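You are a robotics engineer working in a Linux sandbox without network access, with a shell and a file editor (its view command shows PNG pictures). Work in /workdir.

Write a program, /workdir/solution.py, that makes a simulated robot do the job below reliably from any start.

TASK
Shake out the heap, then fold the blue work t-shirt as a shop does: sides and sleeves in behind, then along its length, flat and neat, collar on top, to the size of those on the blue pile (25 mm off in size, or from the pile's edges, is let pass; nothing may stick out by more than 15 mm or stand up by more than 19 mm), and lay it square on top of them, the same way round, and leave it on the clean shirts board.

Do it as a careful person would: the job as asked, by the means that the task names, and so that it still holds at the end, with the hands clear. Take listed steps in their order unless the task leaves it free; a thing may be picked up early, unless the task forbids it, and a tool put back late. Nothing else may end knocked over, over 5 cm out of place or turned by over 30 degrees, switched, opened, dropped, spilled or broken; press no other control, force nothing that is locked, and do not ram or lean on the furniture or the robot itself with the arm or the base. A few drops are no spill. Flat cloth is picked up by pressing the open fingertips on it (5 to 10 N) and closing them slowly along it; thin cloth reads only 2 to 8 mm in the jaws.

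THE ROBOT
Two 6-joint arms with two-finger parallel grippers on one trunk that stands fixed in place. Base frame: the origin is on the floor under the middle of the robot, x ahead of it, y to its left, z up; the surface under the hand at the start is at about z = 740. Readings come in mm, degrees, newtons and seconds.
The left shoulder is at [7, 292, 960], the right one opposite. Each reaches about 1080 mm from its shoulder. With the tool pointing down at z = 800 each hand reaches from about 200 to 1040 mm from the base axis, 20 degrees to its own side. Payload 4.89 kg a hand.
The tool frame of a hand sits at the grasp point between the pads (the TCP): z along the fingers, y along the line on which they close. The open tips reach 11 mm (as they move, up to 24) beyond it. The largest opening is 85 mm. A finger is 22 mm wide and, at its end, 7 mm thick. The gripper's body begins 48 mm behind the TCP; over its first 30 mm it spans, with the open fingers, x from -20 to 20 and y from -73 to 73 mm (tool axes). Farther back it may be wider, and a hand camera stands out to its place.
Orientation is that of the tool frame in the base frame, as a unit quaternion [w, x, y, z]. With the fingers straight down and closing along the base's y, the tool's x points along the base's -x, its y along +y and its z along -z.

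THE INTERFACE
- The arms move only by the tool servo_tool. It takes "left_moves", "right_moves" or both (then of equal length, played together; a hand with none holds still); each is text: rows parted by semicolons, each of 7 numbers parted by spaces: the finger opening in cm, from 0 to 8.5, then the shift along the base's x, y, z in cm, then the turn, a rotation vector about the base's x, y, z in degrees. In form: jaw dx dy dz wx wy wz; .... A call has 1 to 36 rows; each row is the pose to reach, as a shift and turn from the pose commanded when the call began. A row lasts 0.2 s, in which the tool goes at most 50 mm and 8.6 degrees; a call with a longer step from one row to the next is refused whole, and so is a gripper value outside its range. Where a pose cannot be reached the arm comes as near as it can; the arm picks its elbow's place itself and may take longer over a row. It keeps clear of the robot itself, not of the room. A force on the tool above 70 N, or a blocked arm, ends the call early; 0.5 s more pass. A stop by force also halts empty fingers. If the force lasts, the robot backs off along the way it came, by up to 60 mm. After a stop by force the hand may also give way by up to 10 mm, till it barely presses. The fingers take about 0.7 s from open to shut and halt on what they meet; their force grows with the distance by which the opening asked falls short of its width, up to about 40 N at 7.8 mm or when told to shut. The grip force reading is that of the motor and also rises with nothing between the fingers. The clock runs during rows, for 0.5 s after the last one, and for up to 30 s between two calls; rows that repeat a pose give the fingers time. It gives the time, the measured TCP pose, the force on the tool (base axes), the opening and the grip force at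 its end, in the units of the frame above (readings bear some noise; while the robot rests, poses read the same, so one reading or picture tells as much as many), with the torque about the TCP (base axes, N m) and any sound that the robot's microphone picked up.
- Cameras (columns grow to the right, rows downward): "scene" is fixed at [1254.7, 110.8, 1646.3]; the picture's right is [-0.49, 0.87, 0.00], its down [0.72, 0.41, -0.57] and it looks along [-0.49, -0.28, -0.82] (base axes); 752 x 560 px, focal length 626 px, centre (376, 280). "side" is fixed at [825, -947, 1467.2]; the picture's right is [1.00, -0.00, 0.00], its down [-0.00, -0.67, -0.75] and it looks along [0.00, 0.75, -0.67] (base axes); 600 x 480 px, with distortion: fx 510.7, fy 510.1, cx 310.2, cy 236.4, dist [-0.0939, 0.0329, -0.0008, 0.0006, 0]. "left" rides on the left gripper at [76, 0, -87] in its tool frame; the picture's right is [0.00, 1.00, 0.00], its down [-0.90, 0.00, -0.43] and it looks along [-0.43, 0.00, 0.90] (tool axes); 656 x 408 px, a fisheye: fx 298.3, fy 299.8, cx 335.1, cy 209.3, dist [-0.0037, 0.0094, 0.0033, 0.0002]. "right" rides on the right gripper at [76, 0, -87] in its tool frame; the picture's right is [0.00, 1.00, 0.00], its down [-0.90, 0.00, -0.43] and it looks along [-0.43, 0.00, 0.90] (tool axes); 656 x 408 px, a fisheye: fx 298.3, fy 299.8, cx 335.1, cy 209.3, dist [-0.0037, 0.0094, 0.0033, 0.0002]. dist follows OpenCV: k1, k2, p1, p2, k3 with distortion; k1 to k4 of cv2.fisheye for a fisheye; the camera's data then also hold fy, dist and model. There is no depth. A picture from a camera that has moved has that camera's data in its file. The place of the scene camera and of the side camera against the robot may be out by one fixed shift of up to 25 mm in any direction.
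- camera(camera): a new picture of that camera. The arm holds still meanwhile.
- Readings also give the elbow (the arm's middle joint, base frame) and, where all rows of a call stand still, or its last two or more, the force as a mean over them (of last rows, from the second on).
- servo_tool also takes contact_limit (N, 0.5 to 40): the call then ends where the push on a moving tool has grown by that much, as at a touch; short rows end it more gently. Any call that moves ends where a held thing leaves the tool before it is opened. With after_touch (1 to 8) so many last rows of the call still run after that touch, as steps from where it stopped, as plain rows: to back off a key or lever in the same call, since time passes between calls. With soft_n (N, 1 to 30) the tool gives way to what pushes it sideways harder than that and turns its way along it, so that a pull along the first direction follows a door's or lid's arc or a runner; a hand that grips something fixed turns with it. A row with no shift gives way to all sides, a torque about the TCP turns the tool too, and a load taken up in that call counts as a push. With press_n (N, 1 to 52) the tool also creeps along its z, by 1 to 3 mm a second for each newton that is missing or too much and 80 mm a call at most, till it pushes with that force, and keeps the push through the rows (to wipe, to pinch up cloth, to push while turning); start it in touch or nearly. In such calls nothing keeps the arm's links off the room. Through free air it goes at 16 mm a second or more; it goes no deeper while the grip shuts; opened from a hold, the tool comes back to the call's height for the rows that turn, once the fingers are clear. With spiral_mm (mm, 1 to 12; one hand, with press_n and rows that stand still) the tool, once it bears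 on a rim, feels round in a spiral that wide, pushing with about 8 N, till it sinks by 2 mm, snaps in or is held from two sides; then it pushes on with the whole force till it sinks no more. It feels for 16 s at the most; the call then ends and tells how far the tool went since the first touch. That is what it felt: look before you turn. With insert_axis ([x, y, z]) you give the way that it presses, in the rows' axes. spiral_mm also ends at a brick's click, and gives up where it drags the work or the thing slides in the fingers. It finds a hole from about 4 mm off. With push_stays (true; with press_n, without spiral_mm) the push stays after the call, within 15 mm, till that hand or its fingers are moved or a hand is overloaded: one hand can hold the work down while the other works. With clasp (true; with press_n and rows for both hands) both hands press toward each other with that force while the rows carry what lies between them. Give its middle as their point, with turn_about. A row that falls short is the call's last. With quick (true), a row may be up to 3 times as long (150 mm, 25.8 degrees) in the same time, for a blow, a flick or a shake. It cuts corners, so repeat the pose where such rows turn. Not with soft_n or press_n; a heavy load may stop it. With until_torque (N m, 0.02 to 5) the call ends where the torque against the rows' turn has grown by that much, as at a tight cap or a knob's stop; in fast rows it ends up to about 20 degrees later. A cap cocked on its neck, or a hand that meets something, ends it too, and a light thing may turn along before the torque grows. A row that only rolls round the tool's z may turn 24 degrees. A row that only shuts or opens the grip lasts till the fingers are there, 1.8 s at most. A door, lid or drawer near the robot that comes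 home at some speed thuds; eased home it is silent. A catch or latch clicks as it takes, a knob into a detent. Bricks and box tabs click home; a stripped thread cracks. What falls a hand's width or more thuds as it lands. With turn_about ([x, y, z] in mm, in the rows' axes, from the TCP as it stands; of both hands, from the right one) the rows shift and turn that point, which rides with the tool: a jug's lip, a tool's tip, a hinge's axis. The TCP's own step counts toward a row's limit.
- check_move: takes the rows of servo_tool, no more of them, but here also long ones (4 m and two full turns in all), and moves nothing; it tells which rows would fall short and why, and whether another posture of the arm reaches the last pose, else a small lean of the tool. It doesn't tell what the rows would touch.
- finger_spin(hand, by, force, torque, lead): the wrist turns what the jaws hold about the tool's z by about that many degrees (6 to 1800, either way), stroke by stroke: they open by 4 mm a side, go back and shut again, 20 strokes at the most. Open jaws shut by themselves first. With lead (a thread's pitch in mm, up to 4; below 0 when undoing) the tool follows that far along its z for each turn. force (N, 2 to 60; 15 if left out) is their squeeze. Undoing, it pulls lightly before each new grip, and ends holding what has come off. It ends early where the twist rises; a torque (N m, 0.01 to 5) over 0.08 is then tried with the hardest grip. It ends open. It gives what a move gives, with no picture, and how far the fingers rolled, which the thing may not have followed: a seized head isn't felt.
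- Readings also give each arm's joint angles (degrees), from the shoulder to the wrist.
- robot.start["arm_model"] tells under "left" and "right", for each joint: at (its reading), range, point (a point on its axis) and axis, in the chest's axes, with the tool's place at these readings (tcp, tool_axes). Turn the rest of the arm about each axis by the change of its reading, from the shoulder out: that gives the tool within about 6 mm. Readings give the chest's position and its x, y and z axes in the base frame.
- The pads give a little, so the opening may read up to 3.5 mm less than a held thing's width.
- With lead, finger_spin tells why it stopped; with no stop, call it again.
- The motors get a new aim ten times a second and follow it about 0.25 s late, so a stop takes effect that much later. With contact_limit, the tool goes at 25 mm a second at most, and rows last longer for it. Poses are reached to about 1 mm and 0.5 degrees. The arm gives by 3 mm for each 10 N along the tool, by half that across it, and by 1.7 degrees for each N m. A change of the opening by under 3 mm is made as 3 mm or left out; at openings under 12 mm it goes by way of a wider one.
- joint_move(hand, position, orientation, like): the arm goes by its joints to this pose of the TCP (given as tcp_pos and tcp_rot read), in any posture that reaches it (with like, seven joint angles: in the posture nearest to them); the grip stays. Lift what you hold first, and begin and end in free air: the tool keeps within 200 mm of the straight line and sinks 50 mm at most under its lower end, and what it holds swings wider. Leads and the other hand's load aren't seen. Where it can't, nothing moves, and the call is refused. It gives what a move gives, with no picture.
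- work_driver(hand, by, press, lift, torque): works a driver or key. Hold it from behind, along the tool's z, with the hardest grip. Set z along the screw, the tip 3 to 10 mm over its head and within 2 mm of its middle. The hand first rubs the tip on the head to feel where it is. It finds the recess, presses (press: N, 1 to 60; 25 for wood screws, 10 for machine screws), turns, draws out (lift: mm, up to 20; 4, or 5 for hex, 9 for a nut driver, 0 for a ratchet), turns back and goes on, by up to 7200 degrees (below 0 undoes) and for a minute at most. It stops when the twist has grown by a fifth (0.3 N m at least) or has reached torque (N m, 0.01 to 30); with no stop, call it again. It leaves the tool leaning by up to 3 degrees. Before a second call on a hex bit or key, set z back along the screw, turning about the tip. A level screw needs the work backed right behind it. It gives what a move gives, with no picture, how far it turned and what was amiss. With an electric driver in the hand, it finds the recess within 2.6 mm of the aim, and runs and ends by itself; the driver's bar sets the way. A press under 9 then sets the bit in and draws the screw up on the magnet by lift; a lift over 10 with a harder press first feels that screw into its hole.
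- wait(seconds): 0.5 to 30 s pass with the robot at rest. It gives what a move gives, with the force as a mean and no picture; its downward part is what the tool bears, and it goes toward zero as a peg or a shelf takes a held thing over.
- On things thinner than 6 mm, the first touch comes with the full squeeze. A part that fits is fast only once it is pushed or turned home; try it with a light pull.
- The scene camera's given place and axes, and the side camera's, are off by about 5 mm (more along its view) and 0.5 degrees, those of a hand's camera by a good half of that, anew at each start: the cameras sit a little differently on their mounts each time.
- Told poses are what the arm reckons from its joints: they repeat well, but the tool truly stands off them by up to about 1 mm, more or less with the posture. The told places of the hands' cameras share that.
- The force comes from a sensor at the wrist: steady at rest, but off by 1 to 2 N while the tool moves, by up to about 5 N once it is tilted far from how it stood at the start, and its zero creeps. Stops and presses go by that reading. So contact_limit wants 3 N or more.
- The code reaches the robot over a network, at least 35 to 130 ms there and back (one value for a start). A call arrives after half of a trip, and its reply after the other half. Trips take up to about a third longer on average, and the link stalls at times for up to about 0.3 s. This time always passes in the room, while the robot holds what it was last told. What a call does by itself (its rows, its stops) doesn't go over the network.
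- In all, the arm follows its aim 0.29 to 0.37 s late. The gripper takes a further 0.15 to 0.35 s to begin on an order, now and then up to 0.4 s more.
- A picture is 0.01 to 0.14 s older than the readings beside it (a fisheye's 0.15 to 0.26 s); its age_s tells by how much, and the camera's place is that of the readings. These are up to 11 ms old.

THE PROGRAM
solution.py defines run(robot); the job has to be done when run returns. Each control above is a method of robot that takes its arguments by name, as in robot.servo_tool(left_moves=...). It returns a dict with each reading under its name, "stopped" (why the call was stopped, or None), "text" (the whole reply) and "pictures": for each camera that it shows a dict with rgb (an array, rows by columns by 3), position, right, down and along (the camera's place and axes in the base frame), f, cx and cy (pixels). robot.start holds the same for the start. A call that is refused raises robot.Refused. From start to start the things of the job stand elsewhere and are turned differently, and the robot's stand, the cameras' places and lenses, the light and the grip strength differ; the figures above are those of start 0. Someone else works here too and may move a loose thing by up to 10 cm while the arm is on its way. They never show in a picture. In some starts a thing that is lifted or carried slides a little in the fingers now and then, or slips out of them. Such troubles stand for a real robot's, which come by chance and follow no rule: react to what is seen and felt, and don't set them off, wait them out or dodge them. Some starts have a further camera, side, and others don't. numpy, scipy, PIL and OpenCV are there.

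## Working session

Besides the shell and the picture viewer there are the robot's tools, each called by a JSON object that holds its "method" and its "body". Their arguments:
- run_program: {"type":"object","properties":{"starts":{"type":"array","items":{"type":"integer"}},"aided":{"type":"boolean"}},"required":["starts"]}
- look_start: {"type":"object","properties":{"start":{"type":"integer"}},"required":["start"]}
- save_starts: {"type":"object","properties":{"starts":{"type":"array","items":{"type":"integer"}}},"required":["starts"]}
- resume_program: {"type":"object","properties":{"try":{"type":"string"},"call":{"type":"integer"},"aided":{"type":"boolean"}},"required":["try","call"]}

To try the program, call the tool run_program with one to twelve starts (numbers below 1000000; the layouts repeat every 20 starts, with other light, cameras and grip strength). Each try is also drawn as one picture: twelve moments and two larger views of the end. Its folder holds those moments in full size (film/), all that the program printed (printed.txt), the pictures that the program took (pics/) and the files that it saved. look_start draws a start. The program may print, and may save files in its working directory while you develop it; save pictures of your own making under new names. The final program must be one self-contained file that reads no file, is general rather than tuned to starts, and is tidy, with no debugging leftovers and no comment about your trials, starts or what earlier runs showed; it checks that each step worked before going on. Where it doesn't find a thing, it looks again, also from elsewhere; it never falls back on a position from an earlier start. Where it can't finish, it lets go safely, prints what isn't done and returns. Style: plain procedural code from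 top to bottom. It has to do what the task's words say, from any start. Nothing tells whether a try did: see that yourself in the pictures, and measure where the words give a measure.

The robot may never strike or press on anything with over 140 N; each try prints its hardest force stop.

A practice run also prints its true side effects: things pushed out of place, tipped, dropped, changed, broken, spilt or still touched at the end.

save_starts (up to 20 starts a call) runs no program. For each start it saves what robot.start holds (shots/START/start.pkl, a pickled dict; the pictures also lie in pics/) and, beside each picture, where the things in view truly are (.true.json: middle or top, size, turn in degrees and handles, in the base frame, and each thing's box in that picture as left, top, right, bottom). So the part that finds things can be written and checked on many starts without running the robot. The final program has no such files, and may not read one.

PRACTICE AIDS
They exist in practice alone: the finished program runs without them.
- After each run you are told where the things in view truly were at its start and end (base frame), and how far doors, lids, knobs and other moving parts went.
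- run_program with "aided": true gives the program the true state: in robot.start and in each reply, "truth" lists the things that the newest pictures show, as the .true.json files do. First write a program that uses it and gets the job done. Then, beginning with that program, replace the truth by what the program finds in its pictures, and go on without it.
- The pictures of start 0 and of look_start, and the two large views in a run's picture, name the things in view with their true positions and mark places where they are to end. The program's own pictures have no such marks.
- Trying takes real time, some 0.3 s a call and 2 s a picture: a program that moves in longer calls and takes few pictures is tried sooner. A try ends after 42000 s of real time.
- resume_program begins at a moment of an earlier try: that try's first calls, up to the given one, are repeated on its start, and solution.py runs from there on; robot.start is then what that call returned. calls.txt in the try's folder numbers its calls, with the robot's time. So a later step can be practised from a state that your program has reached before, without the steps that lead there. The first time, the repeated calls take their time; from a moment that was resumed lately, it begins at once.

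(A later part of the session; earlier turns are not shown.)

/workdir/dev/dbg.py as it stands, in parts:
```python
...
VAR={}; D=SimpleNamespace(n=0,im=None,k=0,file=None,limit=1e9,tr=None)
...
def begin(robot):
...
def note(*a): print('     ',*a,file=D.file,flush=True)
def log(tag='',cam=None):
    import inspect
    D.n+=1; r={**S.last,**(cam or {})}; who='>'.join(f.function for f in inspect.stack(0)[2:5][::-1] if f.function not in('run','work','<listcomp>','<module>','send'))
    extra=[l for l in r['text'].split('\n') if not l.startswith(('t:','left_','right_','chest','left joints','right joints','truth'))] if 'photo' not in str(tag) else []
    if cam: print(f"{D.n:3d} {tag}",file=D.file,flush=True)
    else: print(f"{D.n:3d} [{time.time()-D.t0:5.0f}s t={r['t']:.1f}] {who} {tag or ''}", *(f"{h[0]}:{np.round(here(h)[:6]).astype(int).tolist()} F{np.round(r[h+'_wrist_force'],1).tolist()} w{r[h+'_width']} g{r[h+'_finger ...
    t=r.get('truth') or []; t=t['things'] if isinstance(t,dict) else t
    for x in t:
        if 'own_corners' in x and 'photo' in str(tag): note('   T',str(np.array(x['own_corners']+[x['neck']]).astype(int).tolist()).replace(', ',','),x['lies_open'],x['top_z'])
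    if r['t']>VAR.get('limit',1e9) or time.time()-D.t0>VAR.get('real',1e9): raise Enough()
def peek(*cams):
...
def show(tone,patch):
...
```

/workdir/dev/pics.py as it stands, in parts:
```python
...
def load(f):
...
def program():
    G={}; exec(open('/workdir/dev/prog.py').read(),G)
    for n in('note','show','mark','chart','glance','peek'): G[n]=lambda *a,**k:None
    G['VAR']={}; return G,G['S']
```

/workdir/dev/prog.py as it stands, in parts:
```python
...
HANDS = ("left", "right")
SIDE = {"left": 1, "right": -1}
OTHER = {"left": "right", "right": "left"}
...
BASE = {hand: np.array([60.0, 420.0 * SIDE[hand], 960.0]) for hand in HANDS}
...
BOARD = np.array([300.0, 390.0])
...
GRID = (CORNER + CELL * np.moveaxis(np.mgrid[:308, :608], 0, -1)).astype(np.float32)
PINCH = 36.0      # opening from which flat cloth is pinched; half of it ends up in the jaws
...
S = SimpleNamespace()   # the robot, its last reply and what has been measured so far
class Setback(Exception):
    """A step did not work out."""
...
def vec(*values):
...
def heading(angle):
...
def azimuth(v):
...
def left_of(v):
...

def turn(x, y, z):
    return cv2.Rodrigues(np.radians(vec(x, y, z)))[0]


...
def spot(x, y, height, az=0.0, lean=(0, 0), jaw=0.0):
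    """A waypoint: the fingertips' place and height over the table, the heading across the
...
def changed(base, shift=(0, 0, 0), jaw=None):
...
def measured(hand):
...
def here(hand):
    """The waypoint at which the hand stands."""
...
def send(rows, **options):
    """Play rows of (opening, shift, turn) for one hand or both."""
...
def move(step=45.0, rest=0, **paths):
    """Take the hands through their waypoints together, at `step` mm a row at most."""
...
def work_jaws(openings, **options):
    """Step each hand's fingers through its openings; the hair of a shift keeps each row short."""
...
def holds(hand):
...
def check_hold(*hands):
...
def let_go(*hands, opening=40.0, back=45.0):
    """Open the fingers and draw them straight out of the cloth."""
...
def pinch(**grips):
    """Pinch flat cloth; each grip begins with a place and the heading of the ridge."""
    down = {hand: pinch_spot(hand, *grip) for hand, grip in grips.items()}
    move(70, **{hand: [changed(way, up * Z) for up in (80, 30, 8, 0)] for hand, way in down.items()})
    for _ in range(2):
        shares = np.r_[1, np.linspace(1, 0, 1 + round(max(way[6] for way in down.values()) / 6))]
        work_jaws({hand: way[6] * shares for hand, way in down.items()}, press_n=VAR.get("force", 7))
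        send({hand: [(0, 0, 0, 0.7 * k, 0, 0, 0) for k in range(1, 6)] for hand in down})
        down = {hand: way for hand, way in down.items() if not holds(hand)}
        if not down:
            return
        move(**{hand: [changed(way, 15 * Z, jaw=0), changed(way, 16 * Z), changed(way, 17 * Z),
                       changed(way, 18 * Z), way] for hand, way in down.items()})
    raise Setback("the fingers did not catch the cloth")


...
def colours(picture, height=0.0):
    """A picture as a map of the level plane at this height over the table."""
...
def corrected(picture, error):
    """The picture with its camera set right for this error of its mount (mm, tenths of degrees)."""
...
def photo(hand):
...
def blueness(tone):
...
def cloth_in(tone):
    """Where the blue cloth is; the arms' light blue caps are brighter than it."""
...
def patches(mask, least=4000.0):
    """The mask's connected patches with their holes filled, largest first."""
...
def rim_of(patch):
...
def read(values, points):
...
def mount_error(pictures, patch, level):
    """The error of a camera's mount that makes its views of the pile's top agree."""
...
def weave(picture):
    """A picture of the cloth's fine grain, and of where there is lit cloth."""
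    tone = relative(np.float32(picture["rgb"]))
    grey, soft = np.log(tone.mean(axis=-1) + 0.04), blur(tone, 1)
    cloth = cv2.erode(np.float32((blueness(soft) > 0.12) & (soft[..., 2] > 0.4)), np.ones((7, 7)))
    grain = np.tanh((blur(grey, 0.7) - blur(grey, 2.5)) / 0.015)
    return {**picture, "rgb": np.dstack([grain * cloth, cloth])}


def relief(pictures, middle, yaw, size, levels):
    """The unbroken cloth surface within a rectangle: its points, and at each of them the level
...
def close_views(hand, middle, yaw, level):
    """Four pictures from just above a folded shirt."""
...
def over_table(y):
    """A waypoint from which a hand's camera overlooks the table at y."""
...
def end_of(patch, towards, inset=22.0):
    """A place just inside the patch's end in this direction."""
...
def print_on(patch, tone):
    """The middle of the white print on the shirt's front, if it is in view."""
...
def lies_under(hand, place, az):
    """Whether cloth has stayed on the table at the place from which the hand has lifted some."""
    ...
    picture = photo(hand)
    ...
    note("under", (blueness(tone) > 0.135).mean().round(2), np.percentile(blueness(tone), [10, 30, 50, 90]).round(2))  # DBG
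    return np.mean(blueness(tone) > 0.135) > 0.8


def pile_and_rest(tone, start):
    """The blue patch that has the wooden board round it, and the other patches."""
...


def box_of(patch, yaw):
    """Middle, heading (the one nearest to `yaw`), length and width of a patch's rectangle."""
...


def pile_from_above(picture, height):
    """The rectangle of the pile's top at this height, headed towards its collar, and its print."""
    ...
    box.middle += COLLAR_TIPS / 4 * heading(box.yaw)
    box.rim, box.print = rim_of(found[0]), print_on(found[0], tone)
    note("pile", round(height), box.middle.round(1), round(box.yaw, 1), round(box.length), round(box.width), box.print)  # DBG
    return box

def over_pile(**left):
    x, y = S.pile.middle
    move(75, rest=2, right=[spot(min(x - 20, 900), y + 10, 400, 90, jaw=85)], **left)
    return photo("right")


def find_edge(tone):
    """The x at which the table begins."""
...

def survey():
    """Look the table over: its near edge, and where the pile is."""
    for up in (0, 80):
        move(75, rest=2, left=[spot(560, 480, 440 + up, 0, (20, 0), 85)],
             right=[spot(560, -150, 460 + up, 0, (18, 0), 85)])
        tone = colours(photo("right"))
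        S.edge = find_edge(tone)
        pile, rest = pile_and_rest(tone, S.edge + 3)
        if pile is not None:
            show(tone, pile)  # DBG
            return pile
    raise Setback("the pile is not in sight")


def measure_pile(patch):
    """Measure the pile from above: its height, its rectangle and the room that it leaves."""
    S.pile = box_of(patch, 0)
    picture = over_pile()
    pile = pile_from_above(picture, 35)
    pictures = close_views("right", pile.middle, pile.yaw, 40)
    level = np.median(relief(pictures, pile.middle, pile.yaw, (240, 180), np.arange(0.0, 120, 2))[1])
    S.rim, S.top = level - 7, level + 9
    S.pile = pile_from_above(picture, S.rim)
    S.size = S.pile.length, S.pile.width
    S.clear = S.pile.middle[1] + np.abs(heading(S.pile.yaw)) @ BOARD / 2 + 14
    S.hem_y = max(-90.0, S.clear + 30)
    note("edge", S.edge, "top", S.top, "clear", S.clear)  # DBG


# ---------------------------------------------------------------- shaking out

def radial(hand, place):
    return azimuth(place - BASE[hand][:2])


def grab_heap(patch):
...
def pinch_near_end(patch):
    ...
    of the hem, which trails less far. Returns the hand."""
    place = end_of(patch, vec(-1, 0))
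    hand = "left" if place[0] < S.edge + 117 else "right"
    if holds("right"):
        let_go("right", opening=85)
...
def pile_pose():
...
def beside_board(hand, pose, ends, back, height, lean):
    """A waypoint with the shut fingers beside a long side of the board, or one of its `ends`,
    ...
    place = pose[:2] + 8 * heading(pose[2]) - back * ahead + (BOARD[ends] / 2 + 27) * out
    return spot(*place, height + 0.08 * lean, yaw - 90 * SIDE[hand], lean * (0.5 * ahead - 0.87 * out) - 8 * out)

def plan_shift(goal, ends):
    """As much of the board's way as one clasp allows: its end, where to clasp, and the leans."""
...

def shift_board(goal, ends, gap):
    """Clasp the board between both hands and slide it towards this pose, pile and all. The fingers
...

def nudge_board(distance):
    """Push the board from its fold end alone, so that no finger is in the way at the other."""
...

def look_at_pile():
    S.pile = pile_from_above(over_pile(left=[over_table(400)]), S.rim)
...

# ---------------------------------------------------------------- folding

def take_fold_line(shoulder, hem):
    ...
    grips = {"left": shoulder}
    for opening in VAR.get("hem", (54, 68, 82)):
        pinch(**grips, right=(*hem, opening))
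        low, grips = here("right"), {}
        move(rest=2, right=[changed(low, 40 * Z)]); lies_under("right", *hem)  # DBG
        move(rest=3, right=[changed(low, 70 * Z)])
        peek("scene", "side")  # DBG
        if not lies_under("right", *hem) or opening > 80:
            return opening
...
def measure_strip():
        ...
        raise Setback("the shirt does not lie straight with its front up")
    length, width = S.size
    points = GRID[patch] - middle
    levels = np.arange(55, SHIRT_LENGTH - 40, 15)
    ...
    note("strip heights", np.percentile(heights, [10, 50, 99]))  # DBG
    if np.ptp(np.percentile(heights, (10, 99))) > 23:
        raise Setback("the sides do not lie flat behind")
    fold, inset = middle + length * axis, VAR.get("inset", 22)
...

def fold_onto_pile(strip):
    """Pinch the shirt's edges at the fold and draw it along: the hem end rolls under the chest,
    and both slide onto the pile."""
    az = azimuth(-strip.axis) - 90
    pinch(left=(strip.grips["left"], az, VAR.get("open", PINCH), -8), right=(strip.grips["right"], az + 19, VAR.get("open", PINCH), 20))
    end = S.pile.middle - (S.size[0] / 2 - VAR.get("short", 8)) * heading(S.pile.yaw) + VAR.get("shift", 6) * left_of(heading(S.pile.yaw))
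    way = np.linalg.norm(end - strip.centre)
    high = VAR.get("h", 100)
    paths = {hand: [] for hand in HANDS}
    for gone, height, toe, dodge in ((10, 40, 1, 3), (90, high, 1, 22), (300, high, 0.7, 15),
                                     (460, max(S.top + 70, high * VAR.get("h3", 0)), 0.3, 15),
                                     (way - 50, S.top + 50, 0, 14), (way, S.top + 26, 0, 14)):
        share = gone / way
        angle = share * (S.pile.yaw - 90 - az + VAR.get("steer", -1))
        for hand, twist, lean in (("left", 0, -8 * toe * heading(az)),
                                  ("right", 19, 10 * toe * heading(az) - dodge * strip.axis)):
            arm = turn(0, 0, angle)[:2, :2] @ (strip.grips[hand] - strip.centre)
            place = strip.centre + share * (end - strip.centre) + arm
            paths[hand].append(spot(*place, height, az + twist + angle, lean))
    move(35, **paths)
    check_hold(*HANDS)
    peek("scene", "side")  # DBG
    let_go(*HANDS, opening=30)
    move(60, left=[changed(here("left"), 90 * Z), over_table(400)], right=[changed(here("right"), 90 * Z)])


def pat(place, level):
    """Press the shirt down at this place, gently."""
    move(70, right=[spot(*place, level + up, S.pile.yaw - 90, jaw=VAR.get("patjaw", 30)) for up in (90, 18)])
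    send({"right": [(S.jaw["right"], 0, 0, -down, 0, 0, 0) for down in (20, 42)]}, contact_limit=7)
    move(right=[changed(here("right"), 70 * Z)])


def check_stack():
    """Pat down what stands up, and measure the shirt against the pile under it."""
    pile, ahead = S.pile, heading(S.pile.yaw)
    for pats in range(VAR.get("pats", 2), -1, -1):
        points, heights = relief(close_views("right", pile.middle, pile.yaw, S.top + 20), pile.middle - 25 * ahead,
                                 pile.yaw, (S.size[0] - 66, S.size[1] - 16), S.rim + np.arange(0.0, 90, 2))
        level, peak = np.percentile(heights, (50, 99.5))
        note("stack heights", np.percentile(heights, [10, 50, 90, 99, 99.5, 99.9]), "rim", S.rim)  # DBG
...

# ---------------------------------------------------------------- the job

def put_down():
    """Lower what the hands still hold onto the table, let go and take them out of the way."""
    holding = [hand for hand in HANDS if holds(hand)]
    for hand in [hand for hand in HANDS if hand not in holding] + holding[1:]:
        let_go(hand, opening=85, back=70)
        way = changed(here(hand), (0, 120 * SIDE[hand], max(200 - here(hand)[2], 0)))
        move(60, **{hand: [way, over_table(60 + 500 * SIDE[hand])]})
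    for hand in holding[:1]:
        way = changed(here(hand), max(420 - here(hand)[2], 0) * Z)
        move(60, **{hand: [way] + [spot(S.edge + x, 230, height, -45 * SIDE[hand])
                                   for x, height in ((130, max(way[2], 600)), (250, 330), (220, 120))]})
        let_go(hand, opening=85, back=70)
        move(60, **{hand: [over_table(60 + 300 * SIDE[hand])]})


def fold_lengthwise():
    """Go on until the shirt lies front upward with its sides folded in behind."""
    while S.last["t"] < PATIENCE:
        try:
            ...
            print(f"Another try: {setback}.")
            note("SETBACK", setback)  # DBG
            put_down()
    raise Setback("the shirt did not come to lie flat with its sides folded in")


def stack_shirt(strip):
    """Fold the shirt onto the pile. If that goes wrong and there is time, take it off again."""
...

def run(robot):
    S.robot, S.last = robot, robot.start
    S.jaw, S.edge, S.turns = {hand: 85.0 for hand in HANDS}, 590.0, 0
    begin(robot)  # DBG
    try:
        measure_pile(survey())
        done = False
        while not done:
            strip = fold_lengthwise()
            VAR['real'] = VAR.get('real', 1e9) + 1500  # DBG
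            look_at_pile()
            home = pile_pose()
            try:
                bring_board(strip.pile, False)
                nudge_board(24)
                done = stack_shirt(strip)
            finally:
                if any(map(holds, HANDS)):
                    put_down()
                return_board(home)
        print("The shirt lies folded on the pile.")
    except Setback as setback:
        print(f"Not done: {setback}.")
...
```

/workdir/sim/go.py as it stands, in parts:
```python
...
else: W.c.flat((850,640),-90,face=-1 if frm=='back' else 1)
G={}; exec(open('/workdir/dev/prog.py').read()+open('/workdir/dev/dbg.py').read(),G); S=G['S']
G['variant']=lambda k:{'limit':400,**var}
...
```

View /tmp/a.png

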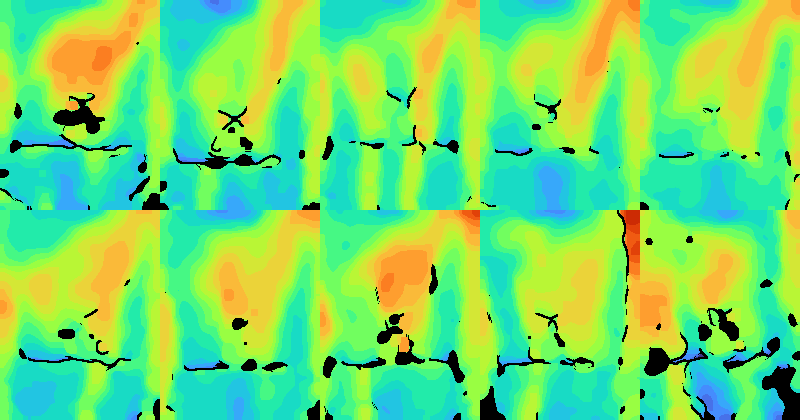

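```bash
cd /workdir; python3 - <<'EOF'
s=open('dev/prog.py').read()
def rep(a,b,n=1):
    global s
    assert s.count(a)==n,(s.count(a),a); s=s.replace(a,b)
rep('''    cloth = cv2.erode(np.float32((blueness(soft) > 0.12) & (soft[..., 2] > 0.4)), np.ones((7, 7)))
''','''    cloth = ndimage.binary_fill_holes((blueness(soft) > 0.12) & (soft[..., 2] > 0.4))
    cloth = cv2.erode(np.float32(cloth), np.ones((7, 7)))
''')
rep('''    if np.ptp(np.percentile(heights, (10, 99))) > 23:
''','''    if np.ptp(np.percentile(heights, (50, 99))) > 22:
''')
open('dev/prog.py','w').write(s)
EOF
python3 /tmp/st.py; python3 /tmp/r4.py | grep -v strip
```

```text
240 true top 768.0     [ 0.  6. 20. 20.] 0.98 
241 true top 779.0 the sides are not folded in evenly
241 true top 767.0     [ 8. 16. 26. 26.] 0.99 
242 true top 775.0     [10. 16. 26. 28.] 1.0 
246 true top 768.0     [ 8. 14. 26. 28.] 1.0 
247 true top 764.0     [ 8. 12. 22. 24.] 1.0 
253 true top 770.0     [ 0.  6. 16. 18.] 1.0 
255 true top 767.0     [ 6. 12. 22. 24.] 0.99 
256 true top 770.0     [10. 14. 26. 32.] 0.99 
257 true top 777.0     [ 8. 14. 32. 34.] 0.98 
259 true top 774.0     [ 8. 16. 26. 26.] 0.94 
240 true 11.0 est 12.0 at [ 12. 136.] level 38.0 fold -195.0 sides [-140.  143.] area 104
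      pile 38.0 0.98 [-0.7 -0.2 -0.8 -1.9  0.2 -1.5]
241 true 14.0 est 12.0 at [-141.  -17.] level 36.0 fold -198.0 sides [-133.  165.] area 105
      pile 44.0 0.98 [-5.1  1.1  0.4  0.7 -0.2 -3.5]
242 true 19.0 est 16.0 at [-133.  108.] level 36.0 fold -195.0 sides [-139.  136.] area 95
      pile 42.0 0.77 [-0.6 -0.9  0.9  1.6 -4.3  1.6]
246 true 20.0 est 20.0 at [-133.  -88.] level 34.0 fold -184.0 sides [-135.  158.] area 96
      pile 40.0 1.0 [-0.4 -2.7 -0.2 -0.6 -1.4  0.3]
247 true 12.0 est 14.0 at [-147.  142.] level 34.0 fold -198.0 sides [-136.  163.] area 108
      pile 36.0 0.98 [-1.3  0.3 -0.9 -1.9  2.2 -0.5]
253 true 20.0 est 18.0 at [-150.   75.] level 36.0 fold -196.0 sides [-144.  142.] area 101
      pile 46.0 0.98 [0.6 2.3 0.4 1.3 0.8 3.1]
255 true 11.0 est 10.0 at [-170.   42.] level 36.0 fold -204.0 sides [-139.  151.] area 99
      pile 40.0 0.84 [-1.3  3.1  0.9  3.6  1.   0.4]
256 true 17.0 est 16.0 at [-143.   98.] level 36.0 fold -204.0 sides [-144.  151.] area 102
      pile 38.0 0.99 [ 1.7  2.   1.2  3.7 -1.8  0.3]
257 true 13.0 est 10.0 at [-90. -72.] level 38.0 fold -190.0 sides [-140.  151.] area 101
      pile 36.0 1.0 [-0.6 -0.5 -0.9 -2.4  1.5 -0. ]
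259 true 15.0 est 14.0 at [-43. 116.] level 40.0 fold -195.0 sides [-149.  150.] area 111
      pile 42.0 1.0 [-1.4 -0.   0.6  0.8 -0.5  1.3]
```

```bash
cd /workdir; python3 dev/story.py runs/014_start245/log.txt | cut -c1-200 | head -40; python3 dev/mont.py /tmp/a.png 3 520 0 $(ls runs/014_start245/map*.png | sed -n 4,12p)
```

```text
== runs/014_start245/log.txt
      collar [843. 191. -84.] error 3.48 h1[713,75,743] h2[817,101,742] s1[726,-42,752] s2[738,142,741] neck[916,51,744]
      t=23.1] grab [' w85.2 g0', ' w4.8 g13']
   end [ 611  -20 1041] h1[19,-147,114] h2[74,-144,101] s1[88,-5,1] s2[-14,-128,14] neck[37,-25,46]
      t=38.4]  [' w0.0 g33', ' w4.4 g11']
   end [ 610  -20 1043] h1[20,-147,112] h2[76,-144,99] s1[88,-5,-1] s2[-13,-129,12] neck[37,-26,44]
      t=51.3]  [' w4.8 g9', ' w4.4 g11']
      length 398
   end [705  72 967] h1[1,68,102] h2[-33,19,10] s1[-96,-20,377] s2[-105,-11,590] neck[-52,27,706]
      t=73.3]  [' w4.4 g7', ' w2.8 g40']
      length 685
      t=78.8] spread_further>lay_down>shake ['F[-0.5,-0.3,-0.3] w2.0', 'F[-0.3,1.1,-0.7] w2.8']
      collar [ 992. -105.   65.] error 4.71 h1[816,-39,742] h2[1047,-103,785] s1[773,374,748] s2[812,521,746] neck[1037,569,758]
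      SETBACK the cloth is out of the right hand's reach
      collar [786. 425.  -8.] error 5.52 h1[816,-39,742] h2[1049,-95,745] s1[773,374,748] s2[812,521,746] neck[1037,569,758]
      SETBACK the cloth is out of the right hand's reach
      collar [786. 422.  -6.] error 5.55 h1[816,-39,742] h2[1049,-95,745] s1[773,374,748] s2[812,521,746] neck[1037,569,758]
      SETBACK the cloth is out of the right hand's reach
      collar [786. 422.  -7.] error 5.62 h1[816,-39,742] h2[1049,-95,745] s1[773,374,748] s2[812,521,746] neck[1037,569,758]
      SETBACK the cloth is out of the right hand's reach
      collar [786. 422.  -6.] error 5.62 h1[816,-39,742] h2[1049,-95,745] s1[773,374,748] s2[812,521,746] neck[1037,569,758]
      SETBACK the cloth is out of the right hand's reach
      collar [785. 422.  -7.] error 5.55 h1[816,-39,742] h2[1049,-95,745] s1[773,374,748] s2[812,521,746] neck[1037,569,758]
      SETBACK the cloth is out of the right hand's reach
      collar [786. 421.  -7.] error 5.56 h1[816,-39,742] h2[1049,-95,745] s1[773,374,748] s2[812,521,746] neck[1037,569,758]
      SETBACK the cloth is out of the right hand's reach
      collar [786. 422.  -6.] error 5.48 h1[816,-39,742] h2[1049,-95,745] s1[773,374,748] s2[812,521,746] neck[1037,569,758]
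      SETBACK the cloth is out of the right hand's reach
      collar [786. 421.  -7.] error 5.52 h1[816,-39,742] h2[1049,-95,745] s1[773,374,748] s2[812,521,746] neck[1037,569,758]
      SETBACK the cloth is out of the right hand's reach
      collar [785. 422.  -7.] error 5.59 h1[816,-39,742] h2[1049,-95,745] s1[773,374,748] s2[812,521,746] neck[1037,569,758]
      SETBACK the cloth is out of the right hand's reach
      collar [786. 423.  -6.] error 5.5 h1[816,-39,742] h2[1049,-95,745] s1[773,374,748] s2[812,521,746] neck[1037,569,758]
      SETBACK the cloth is out of the right hand's reach
      collar [786. 422.  -6.] error 5.45 h1[816,-39,742] h2[1049,-95,745] s1[773,374,748] s2[812,521,746] neck[1037,569,758]
      SETBACK the cloth is out of the right hand's reach
      collar [786. 422.  -7.] error 5.55 h1[816,-39,742] h2[1049,-95,745] s1[773,374,748] s2[812,521,746] neck[1037,569,758]
      SETBACK the cloth is out of the right hand's reach
      collar [785. 424.  -8.] error 5.63 h1[816,-39,742] h2[1049,-95,745] s1[773,374,748] s2[812,521,746] neck[1037,569,758]
      SETBACK the cloth is out of the right hand's reach
```

View /tmp/a.png

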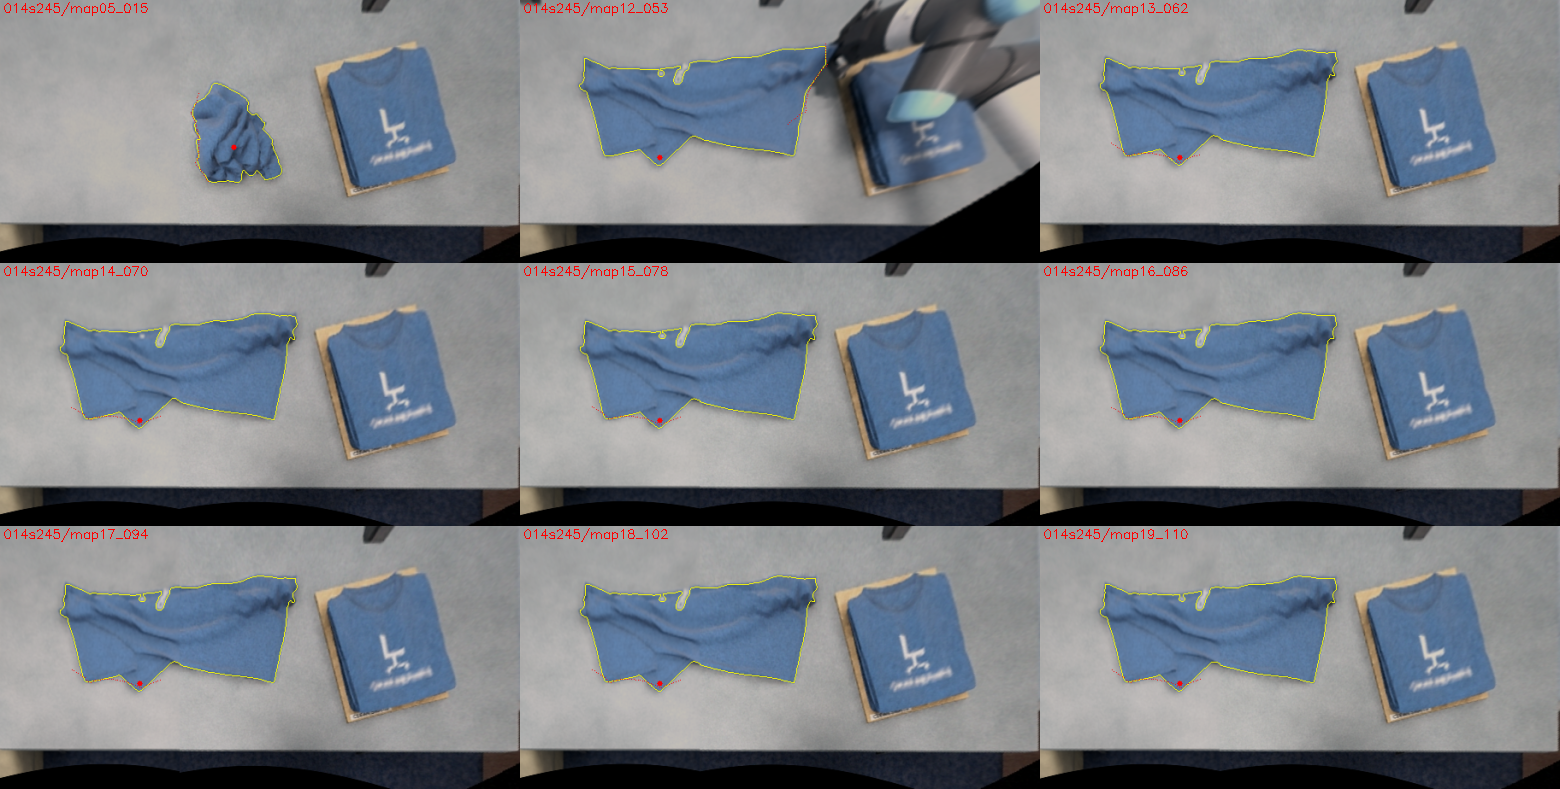

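```bash
cd /workdir; python3 - <<'EOF'
s=open('dev/prog.py').read()
def rep(a,b,n=1):
    global s
    assert s.count(a)==n,(s.count(a),a); s=s.replace(a,b)
def between(a,b,new):
    global s
    i=s.index(a); j=s.index(b,i); s=s[:i]+new+s[j:]
# ---- pinch in two shorter calls
rep('''        shares = np.r_[1, np.linspace(1, 0, 1 + round(max(way[6] for way in down.values()) / 6))]
        work_jaws({hand: way[6] * shares for hand, way in down.items()}, press_n=VAR.get("force", 7))
        send({hand: [(0, 0, 0, 0.7 * k, 0, 0, 0) for k in range(1, 6)] for hand in down})
''','''        steps = round(max(way[6] for way in down.values()) / 6) - 1
        work_jaws({hand: [way[6], *np.linspace(way[6], 13, steps)] for hand, way in down.items()}, press_n=7)
        send({hand: [(0, 0, 0, up, 0, 0, 0) for up in (-0.4, 0, -0.4, 0, 1, 2.2, 3.5)] for hand in down})
''')
# ---- seeing the pile
between('def over_pile(','def find_edge(','''def over_pile(**left):
    x, y = S.pile.middle
    move(75, rest=2, right=[spot(min(x - 20, 900), y - 45, 410, 90, jaw=85)], **left)
    return photo("right")


''')
between('def survey():','# ---------------------------------------------------------------- shaking out','''def survey():
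    """Look the table over for its near edge and the pile; returns the picture."""
    for up in (0, 80):
        move(75, rest=2, left=[spot(560, 480, 440 + up, 0, (20, 0), 85)],
             right=[spot(560, -150, 460 + up, 0, (18, 0), 85)])
        picture = photo("right")
        tone = colours(picture)
        S.edge = find_edge(tone)
        pile = patch_on_wood(tone, S.edge + 3)
        if pile is not None:
            show(tone, pile)  # DBG
            S.pile = box_of(pile, 0)
            return picture
    raise Setback("the pile is not in sight")


def measure_pile():
    """Measure the pile: its height, its rectangle and the room that it leaves. The views of it
    from three sides also tell how the right camera sits on its mount."""
    pictures = [survey(), over_pile()]
    pile = pile_from_above(pictures[1], 35)
    pictures += close_views("right", pile.middle, pile.yaw, 40)
    S.mount["right"] = mount_error([pictures[k] for k in (1, 0, 4, 5)], pile.patch, 40)
    pictures = [corrected(picture, S.mount["right"]) for picture in pictures]
    level = np.median(relief(pictures[2:], pile.middle, pile.yaw, (240, 180), np.arange(0.0, 120, 2))[1])
    S.rim, S.top = level - 7, level + 8
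    S.pile = pile_from_above(pictures[1], S.rim)
    S.size = vec(S.pile.length, S.pile.width)
    S.clear = S.pile.middle[1] + np.abs(heading(S.pile.yaw)) @ BOARD / 2 + 14
    S.hem_y = max(-90.0, S.clear + 30)
    S.outline = S.rim, np.zeros(3)
    note("edge", S.edge, "top", S.top, "clear", S.clear)  # DBG


''')
between('def pile_and_rest(','def box_of(','''def patch_on_wood(tone, start):
    """The blue patch that has the wooden board round it."""
    wood = (blueness(tone) < -0.12) & (tone[..., 0] > 0.8) & (GRID[..., 0] > start)
    beside_wood = cv2.dilate(np.uint8(wood), np.ones((9, 9), np.uint8)) > 0
    found = patches(cloth_in(tone) & (GRID[..., 0] > start))
    touch = [np.count_nonzero(patch & beside_wood) for patch in found]
    return found[int(np.argmax(touch))] if found and max(touch) >= 30 else None


''')
rep('''    box.rim, box.print = rim_of(found[0]), print_on(found[0], tone)
''','''    box.patch, box.print = found[0], print_on(found[0], tone)
''')
rep('''def turn(x, y, z):''','''def axes_of(angle):
    """The directions along and across a heading, as columns."""
    return np.c_[heading(angle), left_of(heading(angle))]


def turn(x, y, z):''')
# ---- near end
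rep('''    place = end_of(patch, vec(-1, 0))
    hand = "left" if place[0] < S.edge + 117 else "right"
''','''    place = end_of(patch, heading(180 + (0, 25, -25)[S.setbacks % 3]))
    hand = "left" if place[0] < S.edge + 117 else "right"
    if np.linalg.norm(place - BASE[hand][:2]) > 1000:
        hand = OTHER[hand]
''')
# ---- board
rep('''lean * (0.5 * ahead - 0.87 * out) - 8 * out)''','''lean * (0.5 * ahead - 0.87 * out) - 12 * out)''')
between('def shift_board(','def nudge_board(','''def clasp(width):
    """Close in on the board with both hands; returns whether they have it between them."""
    for _ in range(3):
        gap = np.linalg.norm((here("left") - here("right"))[:2]) - 22 - width
        send({hand: [(0,) * 7] * int(np.clip(gap / 5 + 4, 8, 24)) for hand in HANDS}, press_n=13, clasp=True)
        gap = np.linalg.norm((here("left") - here("right"))[:2]) - 22 - width
        note("clasp gap", round(gap, 1))  # DBG
        if gap < 9:
            break
    return abs(gap) < 14


def shift_board(goal, ends, gap):
    """Clasp the board between both hands and slide it towards this pose, pile and all. The fingers
    come down with this further gap; returns whether they got past the shirts to the board."""
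    goal, back, lean = plan_shift(goal, ends)
    now = pile_pose()
    note("shift", now.round(), goal.round(), ends, round(back), lean)  # DBG

    def beside(hand, height):
        out = SIDE[hand] * left_of(heading(now[2] - 90 * ends))
        return changed(beside_board(hand, now, ends, back, height, lean[hand]), np.r_[gap * out, 0])

    move(70, **{hand: [beside(hand, height) for height in (170, S.top + 24)] for hand in HANDS})
    send({hand: [(0, *(beside(hand, 2.7) - here(hand))[:3] * share, 0, 0, 0) for share in (0.5, 1)]
          for hand in HANDS}, contact_limit=8)
    held = max(here(hand)[2] for hand in HANDS) < 8.5 and clasp(BOARD[ends])
    if held:
        way = np.r_[(goal - now)[:2], 0, 0, 0, (goal - now)[2]]
        count = int(np.clip(np.hypot(np.linalg.norm(way[:2]) / 16, way[5] / 3.5), 8, 30))
        shares = (1 - np.cos(np.linspace(0, np.pi, count + 1)[1:])) / 2
        pivot = np.r_[now[:2] - measured("right")[0][:2], 0]
        send({hand: [(0, *share * way) for share in shares] for hand in HANDS}, turn_about=pivot.tolist())
        S.pile.middle, S.pile.yaw = goal[:2], goal[2]
    out = np.r_[left_of(heading(S.pile.yaw - 90 * ends)), 0]
    move(**{hand: [changed(here(hand), (off + gap) * SIDE[hand] * out + up * Z)
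                   for off, up in ((8, 1), (10, 25), (22, 170))] for hand in HANDS})
    return held


''')
between('def look_at_pile():','# ---------------------------------------------------------------- folding','''def note_outline(level):
    """Look at the shirts on the board, which has not moved: how their outline at this level lies
    against the pile's pose, so that it goes on telling where the board is."""
    box = pile_from_above(over_pile(left=[over_table(400)]), level)
    S.outline = level, np.r_[(box.middle - S.pile.middle) @ axes_of(S.pile.yaw), box.yaw - S.pile.yaw]
    return box


def look_at_pile():
    level, offset = S.outline
    S.pile = pile_from_above(over_pile(left=[over_table(400)]), level)
    S.pile.yaw -= offset[2]
    S.pile.middle -= axes_of(S.pile.yaw) @ offset[:2]


def bring_board(goal, gap, within):
    """Slide the board until the pile stands at this pose, `within` so many mm and degrees. It is
    clasped by its sides while it points away from the robot, and by its ends while it lies across."""
    change = vec(S.edge + 208, -236, 60)
    across = goal[2] > change[2]
    for _ in range(9):
        miss = pile_pose() - goal
        if np.linalg.norm(miss[:2]) < within[0] and abs(miss[2]) < within[1]:
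            return
        ends = S.pile.yaw > change[2] + (-5 if across else 4)
        if not shift_board(goal if ends == across else change, int(ends), gap):
            gap = min(gap + 20, 70)
        look_at_pile()
    raise Setback("the board did not slide into place")


''')
rep('''        move(rest=2, right=[changed(low, 40 * Z)]); lies_under("right", *hem)  # DBG
''','')
rep('''        peek("scene", "side")  # DBG
        if not lies_under''','''        if not lies_under''')
rep('''np.mean(blueness(tone) > 0.135) > 0.8''','''np.mean(blueness(tone) > 0.135) > 0.72''')
rep('''VAR.get("hem", (54, 68, 82))''','''(54, 68, 82)''')
rep('''    length, width = S.size
    points = GRID[patch] - middle''','''    length, width = S.size - (7, 0)
    points = GRID[patch] - middle''')
between('def fold_onto_pile(','# ---------------------------------------------------------------- the job','''def fold_onto_pile(strip):
    """Pinch the shirt's edges at the fold and draw it along, so that the hem end rolls under the
    chest. Over the pile it is carried high and laid down, or it would drag the top shirt along."""
    az = azimuth(-strip.axis) - 90
    pinch(left=(strip.grips["left"], az, PINCH, -8), right=(strip.grips["right"], az + 19, PINCH, 20))
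    end = S.pile.middle + axes_of(S.pile.yaw) @ (VAR.get("short", 11) - S.size[0] / 2, VAR.get("shift", 2))
    way = np.linalg.norm(end - strip.centre)
    H, (tx, ly, tw, hz) = VAR.get("H", 200), VAR.get("end", (0, 14, 19, 26))
    paths = {hand: [] for hand in HANDS}
    for gone, height, toe, dodge, late in ((10, 40, 1, 3, 0), (90, 115, 1, 22, 0), (250, 120, 0.8, 16, 0),
                                           (way - H, S.top + H, 0.3, 15, 0), (way - 0.47 * H, S.top + 0.5 * H, 0, 14, 0.5),
                                           (way - 45, S.top + 50, 0, 14, 0.8), (way, S.top + 26, 0, 14, 1)):
        share = gone / way
        angle = share * (S.pile.yaw - 90 - az + VAR.get("steer", -1))
        for hand, twist, lean, dz in (("left", 0, -8 * toe * heading(az), 0),
                                      ("right", 19 + late * (tw - 19), (10 * toe + late * tx) * heading(az)
                                       - (dodge + late * (ly - 14)) * strip.axis, late * (hz - 26))):
            arm = axes_of(angle) @ (strip.grips[hand] - strip.centre)
            place = strip.centre + share * (end - strip.centre) + arm
            paths[hand].append(spot(*place, height + dz, az + twist + angle, lean))
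    if VAR.get("stops"):  # DBG
        for n in (4, 1):  # DBG
            move(35, **{hand: path[:n] for hand, path in paths.items()}); peek("scene", "side")  # DBG
            paths = {hand: path[n:] for hand, path in paths.items()}  # DBG
    move(35, **paths)
    check_hold(*HANDS)
    peek("scene", "side")  # DBG
    let_go(*HANDS, opening=30)
    move(60, left=[changed(here("left"), 90 * Z), over_table(400)], right=[changed(here("right"), 90 * Z)])


def pat(place, height):
    """Press the shirt down at this place, gently."""
    move(70, right=[spot(*place, height + up, S.pile.yaw, jaw=VAR.get("patjaw", 24)) for up in (90, 6)])
    send({"right": [(S.jaw["right"], 0, 0, -down, 0, 0, 0) for down in (25, 50)]}, contact_limit=7)
    if VAR.get("spread"):  # DBG
        work_jaws({"right": np.linspace(S.jaw["right"], S.jaw["right"] + VAR["spread"], 4)[[1, 2, 3, 3, 3]]})  # DBG
    move(right=[changed(here("right"), 70 * Z)])


def stack_relief():
    """The stacked shirt's surface: places along and across the pile, and levels."""
    pile = S.pile
    points, heights = relief(close_views("right", pile.middle, pile.yaw, S.top + 20), pile.middle,
                             pile.yaw, S.size + 80, S.rim + np.arange(0.0, 90, 2))
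    note("stack heights", np.percentile(heights, [10, 50, 90, 99, 100]), "rim", S.rim)  # DBG
    peek("scene")  # DBG
    return (points - pile.middle) @ axes_of(pile.yaw), heights


def check_stack():
    """Pat down what stands up, and measure the shirt against the pile under it."""
    pile = S.pile
    places, heights = stack_relief()
    for patjaw, spread in VAR.get("pats", ((24, 0),) * 3):
        if heights.max() - np.median(heights) < VAR.get("flat", 13):
            break
        VAR.update(patjaw=patjaw, spread=spread)  # DBG
        high = places[heights > heights.max() - 3]
        place = high[np.linalg.norm(high - np.median(high, axis=0), axis=1).argmin()]
        note("pat", place.round(), patjaw, spread)  # DBG
        pat(pile.middle + axes_of(pile.yaw) @ np.clip(place, 30 - S.size / 2, S.size / 2 - 30), heights.max() + 4)
        places, heights = stack_relief()
    level = np.median(heights)
    stack = note_outline(level - 10)
    own = np.percentile(places[heights > level - 12], (0.3, 99.7), axis=0)
    rim = (rim_of(stack.patch) - pile.middle) @ axes_of(pile.yaw)
    note("own", own.T.round().tolist(), "rim", rim.min(axis=0).round(), rim.max(axis=0).round(), "outline", S.outline[1].round(1))  # DBG
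    if level < S.rim + 17 or stack.print is None or (stack.print - pile.middle) @ heading(pile.yaw) > 0:
        raise Setback("the shirt does not lie on the pile with its front up")
    if heights.max() - level > VAR.get("reject", 19):
        raise Setback("the shirt does not lie flat")
    if np.max(np.abs(rim) - S.size / 2) > VAR.get("reject", 26):
        raise Setback("the shirt does not lie square on the pile")


''')
between('def put_down():','def fold_lengthwise','''def put_down():
    """Lower what the hands still hold onto the table, let go and take them out of the way."""
    holding = [hand for hand in HANDS if holds(hand)]
    for hand in [hand for hand in HANDS if hand not in holding] + holding[1:]:
        if S.jaw[hand] < 85 or here(hand)[2] < 380:
            let_go(hand, opening=85, back=70)
        way = changed(here(hand), (0, 120 * SIDE[hand], max(200 - here(hand)[2], 0)))
        if holding or here(hand)[2] < 380:
            move(60, **{hand: [way, over_table(60 + 500 * SIDE[hand])]})
    for hand in holding[:1]:
        way = changed(here(hand), max(420 - here(hand)[2], 0) * Z)
        move(60, **{hand: [way] + [spot(S.edge + x, 230, height, -45 * SIDE[hand])
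                                   for x, height in ((130, max(way[2], 600)), (250, 330), (220, 120))]})
        let_go(hand, opening=85, back=70)
        move(60, **{hand: [over_table(60 + 300 * SIDE[hand])]})


''')
rep('''            note("SETBACK", setback)  # DBG
            put_down()
    raise''','''            note("SETBACK", setback)  # DBG
            S.setbacks += 1
            put_down()
    raise''')
rep('''    put_down()
    return False
''','''    put_down()
    note_outline(S.rim)
    return False
''')
between('def run(robot):','''        print("The shirt lies''','''def run(robot):
    S.robot, S.last = robot, robot.start
    S.jaw, S.mount = dict.fromkeys(HANDS, 85.0), dict.fromkeys(HANDS, np.zeros(6))
    S.edge, S.turns, S.setbacks = 590.0, 0, 0
    begin(robot)  # DBG
    try:
        measure_pile()
        done = False
        while not done:
            strip = fold_lengthwise()
            VAR['real'] = VAR.get('real', 1e9) + 1800  # DBG
            look_at_pile()
            home = pile_pose()
            try:
                bring_board(strip.pile, 0, (13, 3))
                nudge_board(24)
                done = stack_shirt(strip)
            finally:
                if any(map(holds, HANDS)):
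                    put_down()
                bring_board(home, 12, (18, 6))
''')
open('dev/prog.py','w').write(s)
d=open('dev/dbg.py').read()
d=d.replace("""    if r['t']>VAR""","""    pl=[(x.get('centre') or x.get('top'))+[x['yaw']] for x in t if 'own_corners' not in x and 'yaw' in x]
    if pl and 'photo' in str(tag) and pl!=getattr(D,'pl',0): D.pl=pl; note('   P',str(np.array(pl).round().astype(int).tolist()).replace(', ',','))
    if r['t']>VAR""")
d=d.replace("""x['lies_open'],x['top_z'])""","""x['lies_open'],x['top_z'],np.array(x['centre']).astype(int).tolist(),np.array(x.get('corners',[0])).astype(int).tolist())""")
open('dev/dbg.py','w').write(d)
EOF
python3 -c "
import json,glob
for x in json.load(open('/workdir/shots/2/pics/000_scene.true.json'))['things']: print(x)"; grep -n "pile_and_rest\|return_board\|\.rim\b" dev/prog.py
```

```text
{'name': 'clean shirts board', 'top': [898.0, -384.0, 781.0], 'size': [300.0, 390.0], 'yaw': -74.0}
{'name': 'blue work t-shirt', 'centre': [823.0, 37.0, 784.0], 'corners': [[889.0, 182.0, 747.0], [715.0, 109.0, 750.0], [760.0, -38.0, 801.0], [913.0, -33.0, 743.0]], 'top_z': 884.0, 'own_corners': [[917.0, 45.0, 743.0], [813.0, 19.0, 742.0], [904.0, 162.0, 752.0], [892.0, -22.0, 741.0]], 'lies_open': 0.12, 'neck': [714.0, 69.0, 744.0], 'box': [272, 422, 469, 560]}
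{'name': 'folded work t-shirt', 'centre': [889.0, -382.0, 778.0], 'size': [286.0, 372.0, 20.0], 'yaw': -73.0, 'tilt': 0, 'foot_top_z': [769.0, 788.0], 'box': [124, 169, 405, 369]}
{'name': 'folded work t-shirt', 'centre': [904.0, -385.0, 758.0], 'size': [286.0, 372.0, 20.0], 'yaw': -76.0, 'tilt': 0, 'foot_top_z': [745.0, 771.0], 'box': [123, 280, 398, 375]}
{'name': 'clean shirts board', 'centre': [898.0, -384.0, 744.0], 'size': [300.0, 390.0, 9.0], 'yaw': -74.0, 'tilt': 0, 'foot_top_z': [740.0, 749.0], 'box': [99, 246, 418, 409]}
648:    S.rim, S.top = level - 7, level + 8
649:    S.pile = pile_from_above(pictures[1], S.rim)
653:    S.outline = S.rim, np.zeros(3)
1085:                             pile.yaw, S.size + 80, S.rim + np.arange(0.0, 90, 2))
1086:    note("stack heights", np.percentile(heights, [10, 50, 90, 99, 100]), "rim", S.rim)  # DBG
1109:    if level < S.rim + 17 or stack.print is None or (stack.print - pile.middle) @ heading(pile.yaw) > 0:
1167:    note_outline(S.rim)
```

```bash
cd /workdir; ls; ls dev sim runs; wc -l dev/prog.py; cat dev/mk.sh; cat dev/x10.py
```

```text
dev
pics
runs
shots
sim
solution.py
start0
v
dev:
c1.py
c2.py
dbg.py
e1.py
e2.py
e3.py
e4.py
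geo.py
kin.py
lg.sh
lib0.py
lib1.py
mk.sh
mock.py
mont.py
pics.py
prog.py
prog_011.py
prog_013.py
prog_014.py
rm.py
stereo.py
story.py
tops.py
x10.py
x7.py
x8.py
x9.py

runs:
002_start0
003_start1
003_start2
003_start3
003_start4
004_start2
004_start5
005_start8
006_start0
006_start1
006_start10
006_start11
006_start2
006_start3
006_start4
006_start5
006_start6
006_start7
006_start8
006_start9
007_start100
007_start103
007_start104
007_start109
007_start112
007_start113
007_start114
007_start115
007_start116
007_start117
007_start118
007_start119
008_start100
008_start109
008_start112
008_start114
009_start100
009_start109
009_start112
009_start114
009_start120
009_start129
009_start132
009_start134
010_start109
010_start113
010_start132
011_start100
011_start103
011_start104
011_start109
011_start112
011_start113
011_start114
011_start115
011_start116
011_start117
011_start118
011_start119
012_start200
012_start201
012_start203
012_start207
012_start208
012_start209
012_start212
012_start213
012_start214
012_start215
012_start216
012_start218
013_start220
013_start221
013_start222
013_start223
013_start224
013_start225
013_start226
013_start228
013_start229
013_start230
013_start231
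013_start232
014_start240
014_start241
014_start242
014_start245
014_start246
014_start247
014_start250
014_start253
014_start255
014_start256
014_start257
014_start259

sim:
cfg.py
cloth.py
fin.py
go.py
heap1_0.npy
heap1_1.npy
heap1_2.npy
heap1_3.npy
jit.py
mkheap.py
part.py
strip1_0.1.npy
strip1_0.3.npy
strip1_0.8.npy
strip2_0.3.npy
strip_a.npy
strip_b.npy
strip_c.npy
strip_d.npy
strip_e.npy
whole.py
world.py
x.py
1196 dev/prog.py
#!/bin/sh
# mk.sh [extra.py]: development build of solution.py
cd /workdir; cat dev/prog.py dev/dbg.py $1 > solution.py
def variant(k):
    return dict(real=2.9*3600,**{
     240:dict(hem=(28,54,82)), 241:dict(), 242:dict(hem=(46,62,82),upend=1,inset=15), 245:dict(hem=(28,62,82),h=85),
     246:dict(upend=1,inset=30), 247:dict(hem=(66,82)), 250:dict(hem=(28,54,82),inset=30,h=85), 253:dict(hem=(46,62,82),patjaw=0),
     255:dict(steer=0,patjaw=60), 256:dict(hem=(66,82),upend=1,inset=15), 257:dict(redo=1), 259:dict(hem=(46,62,82),h=125)}[k])
```

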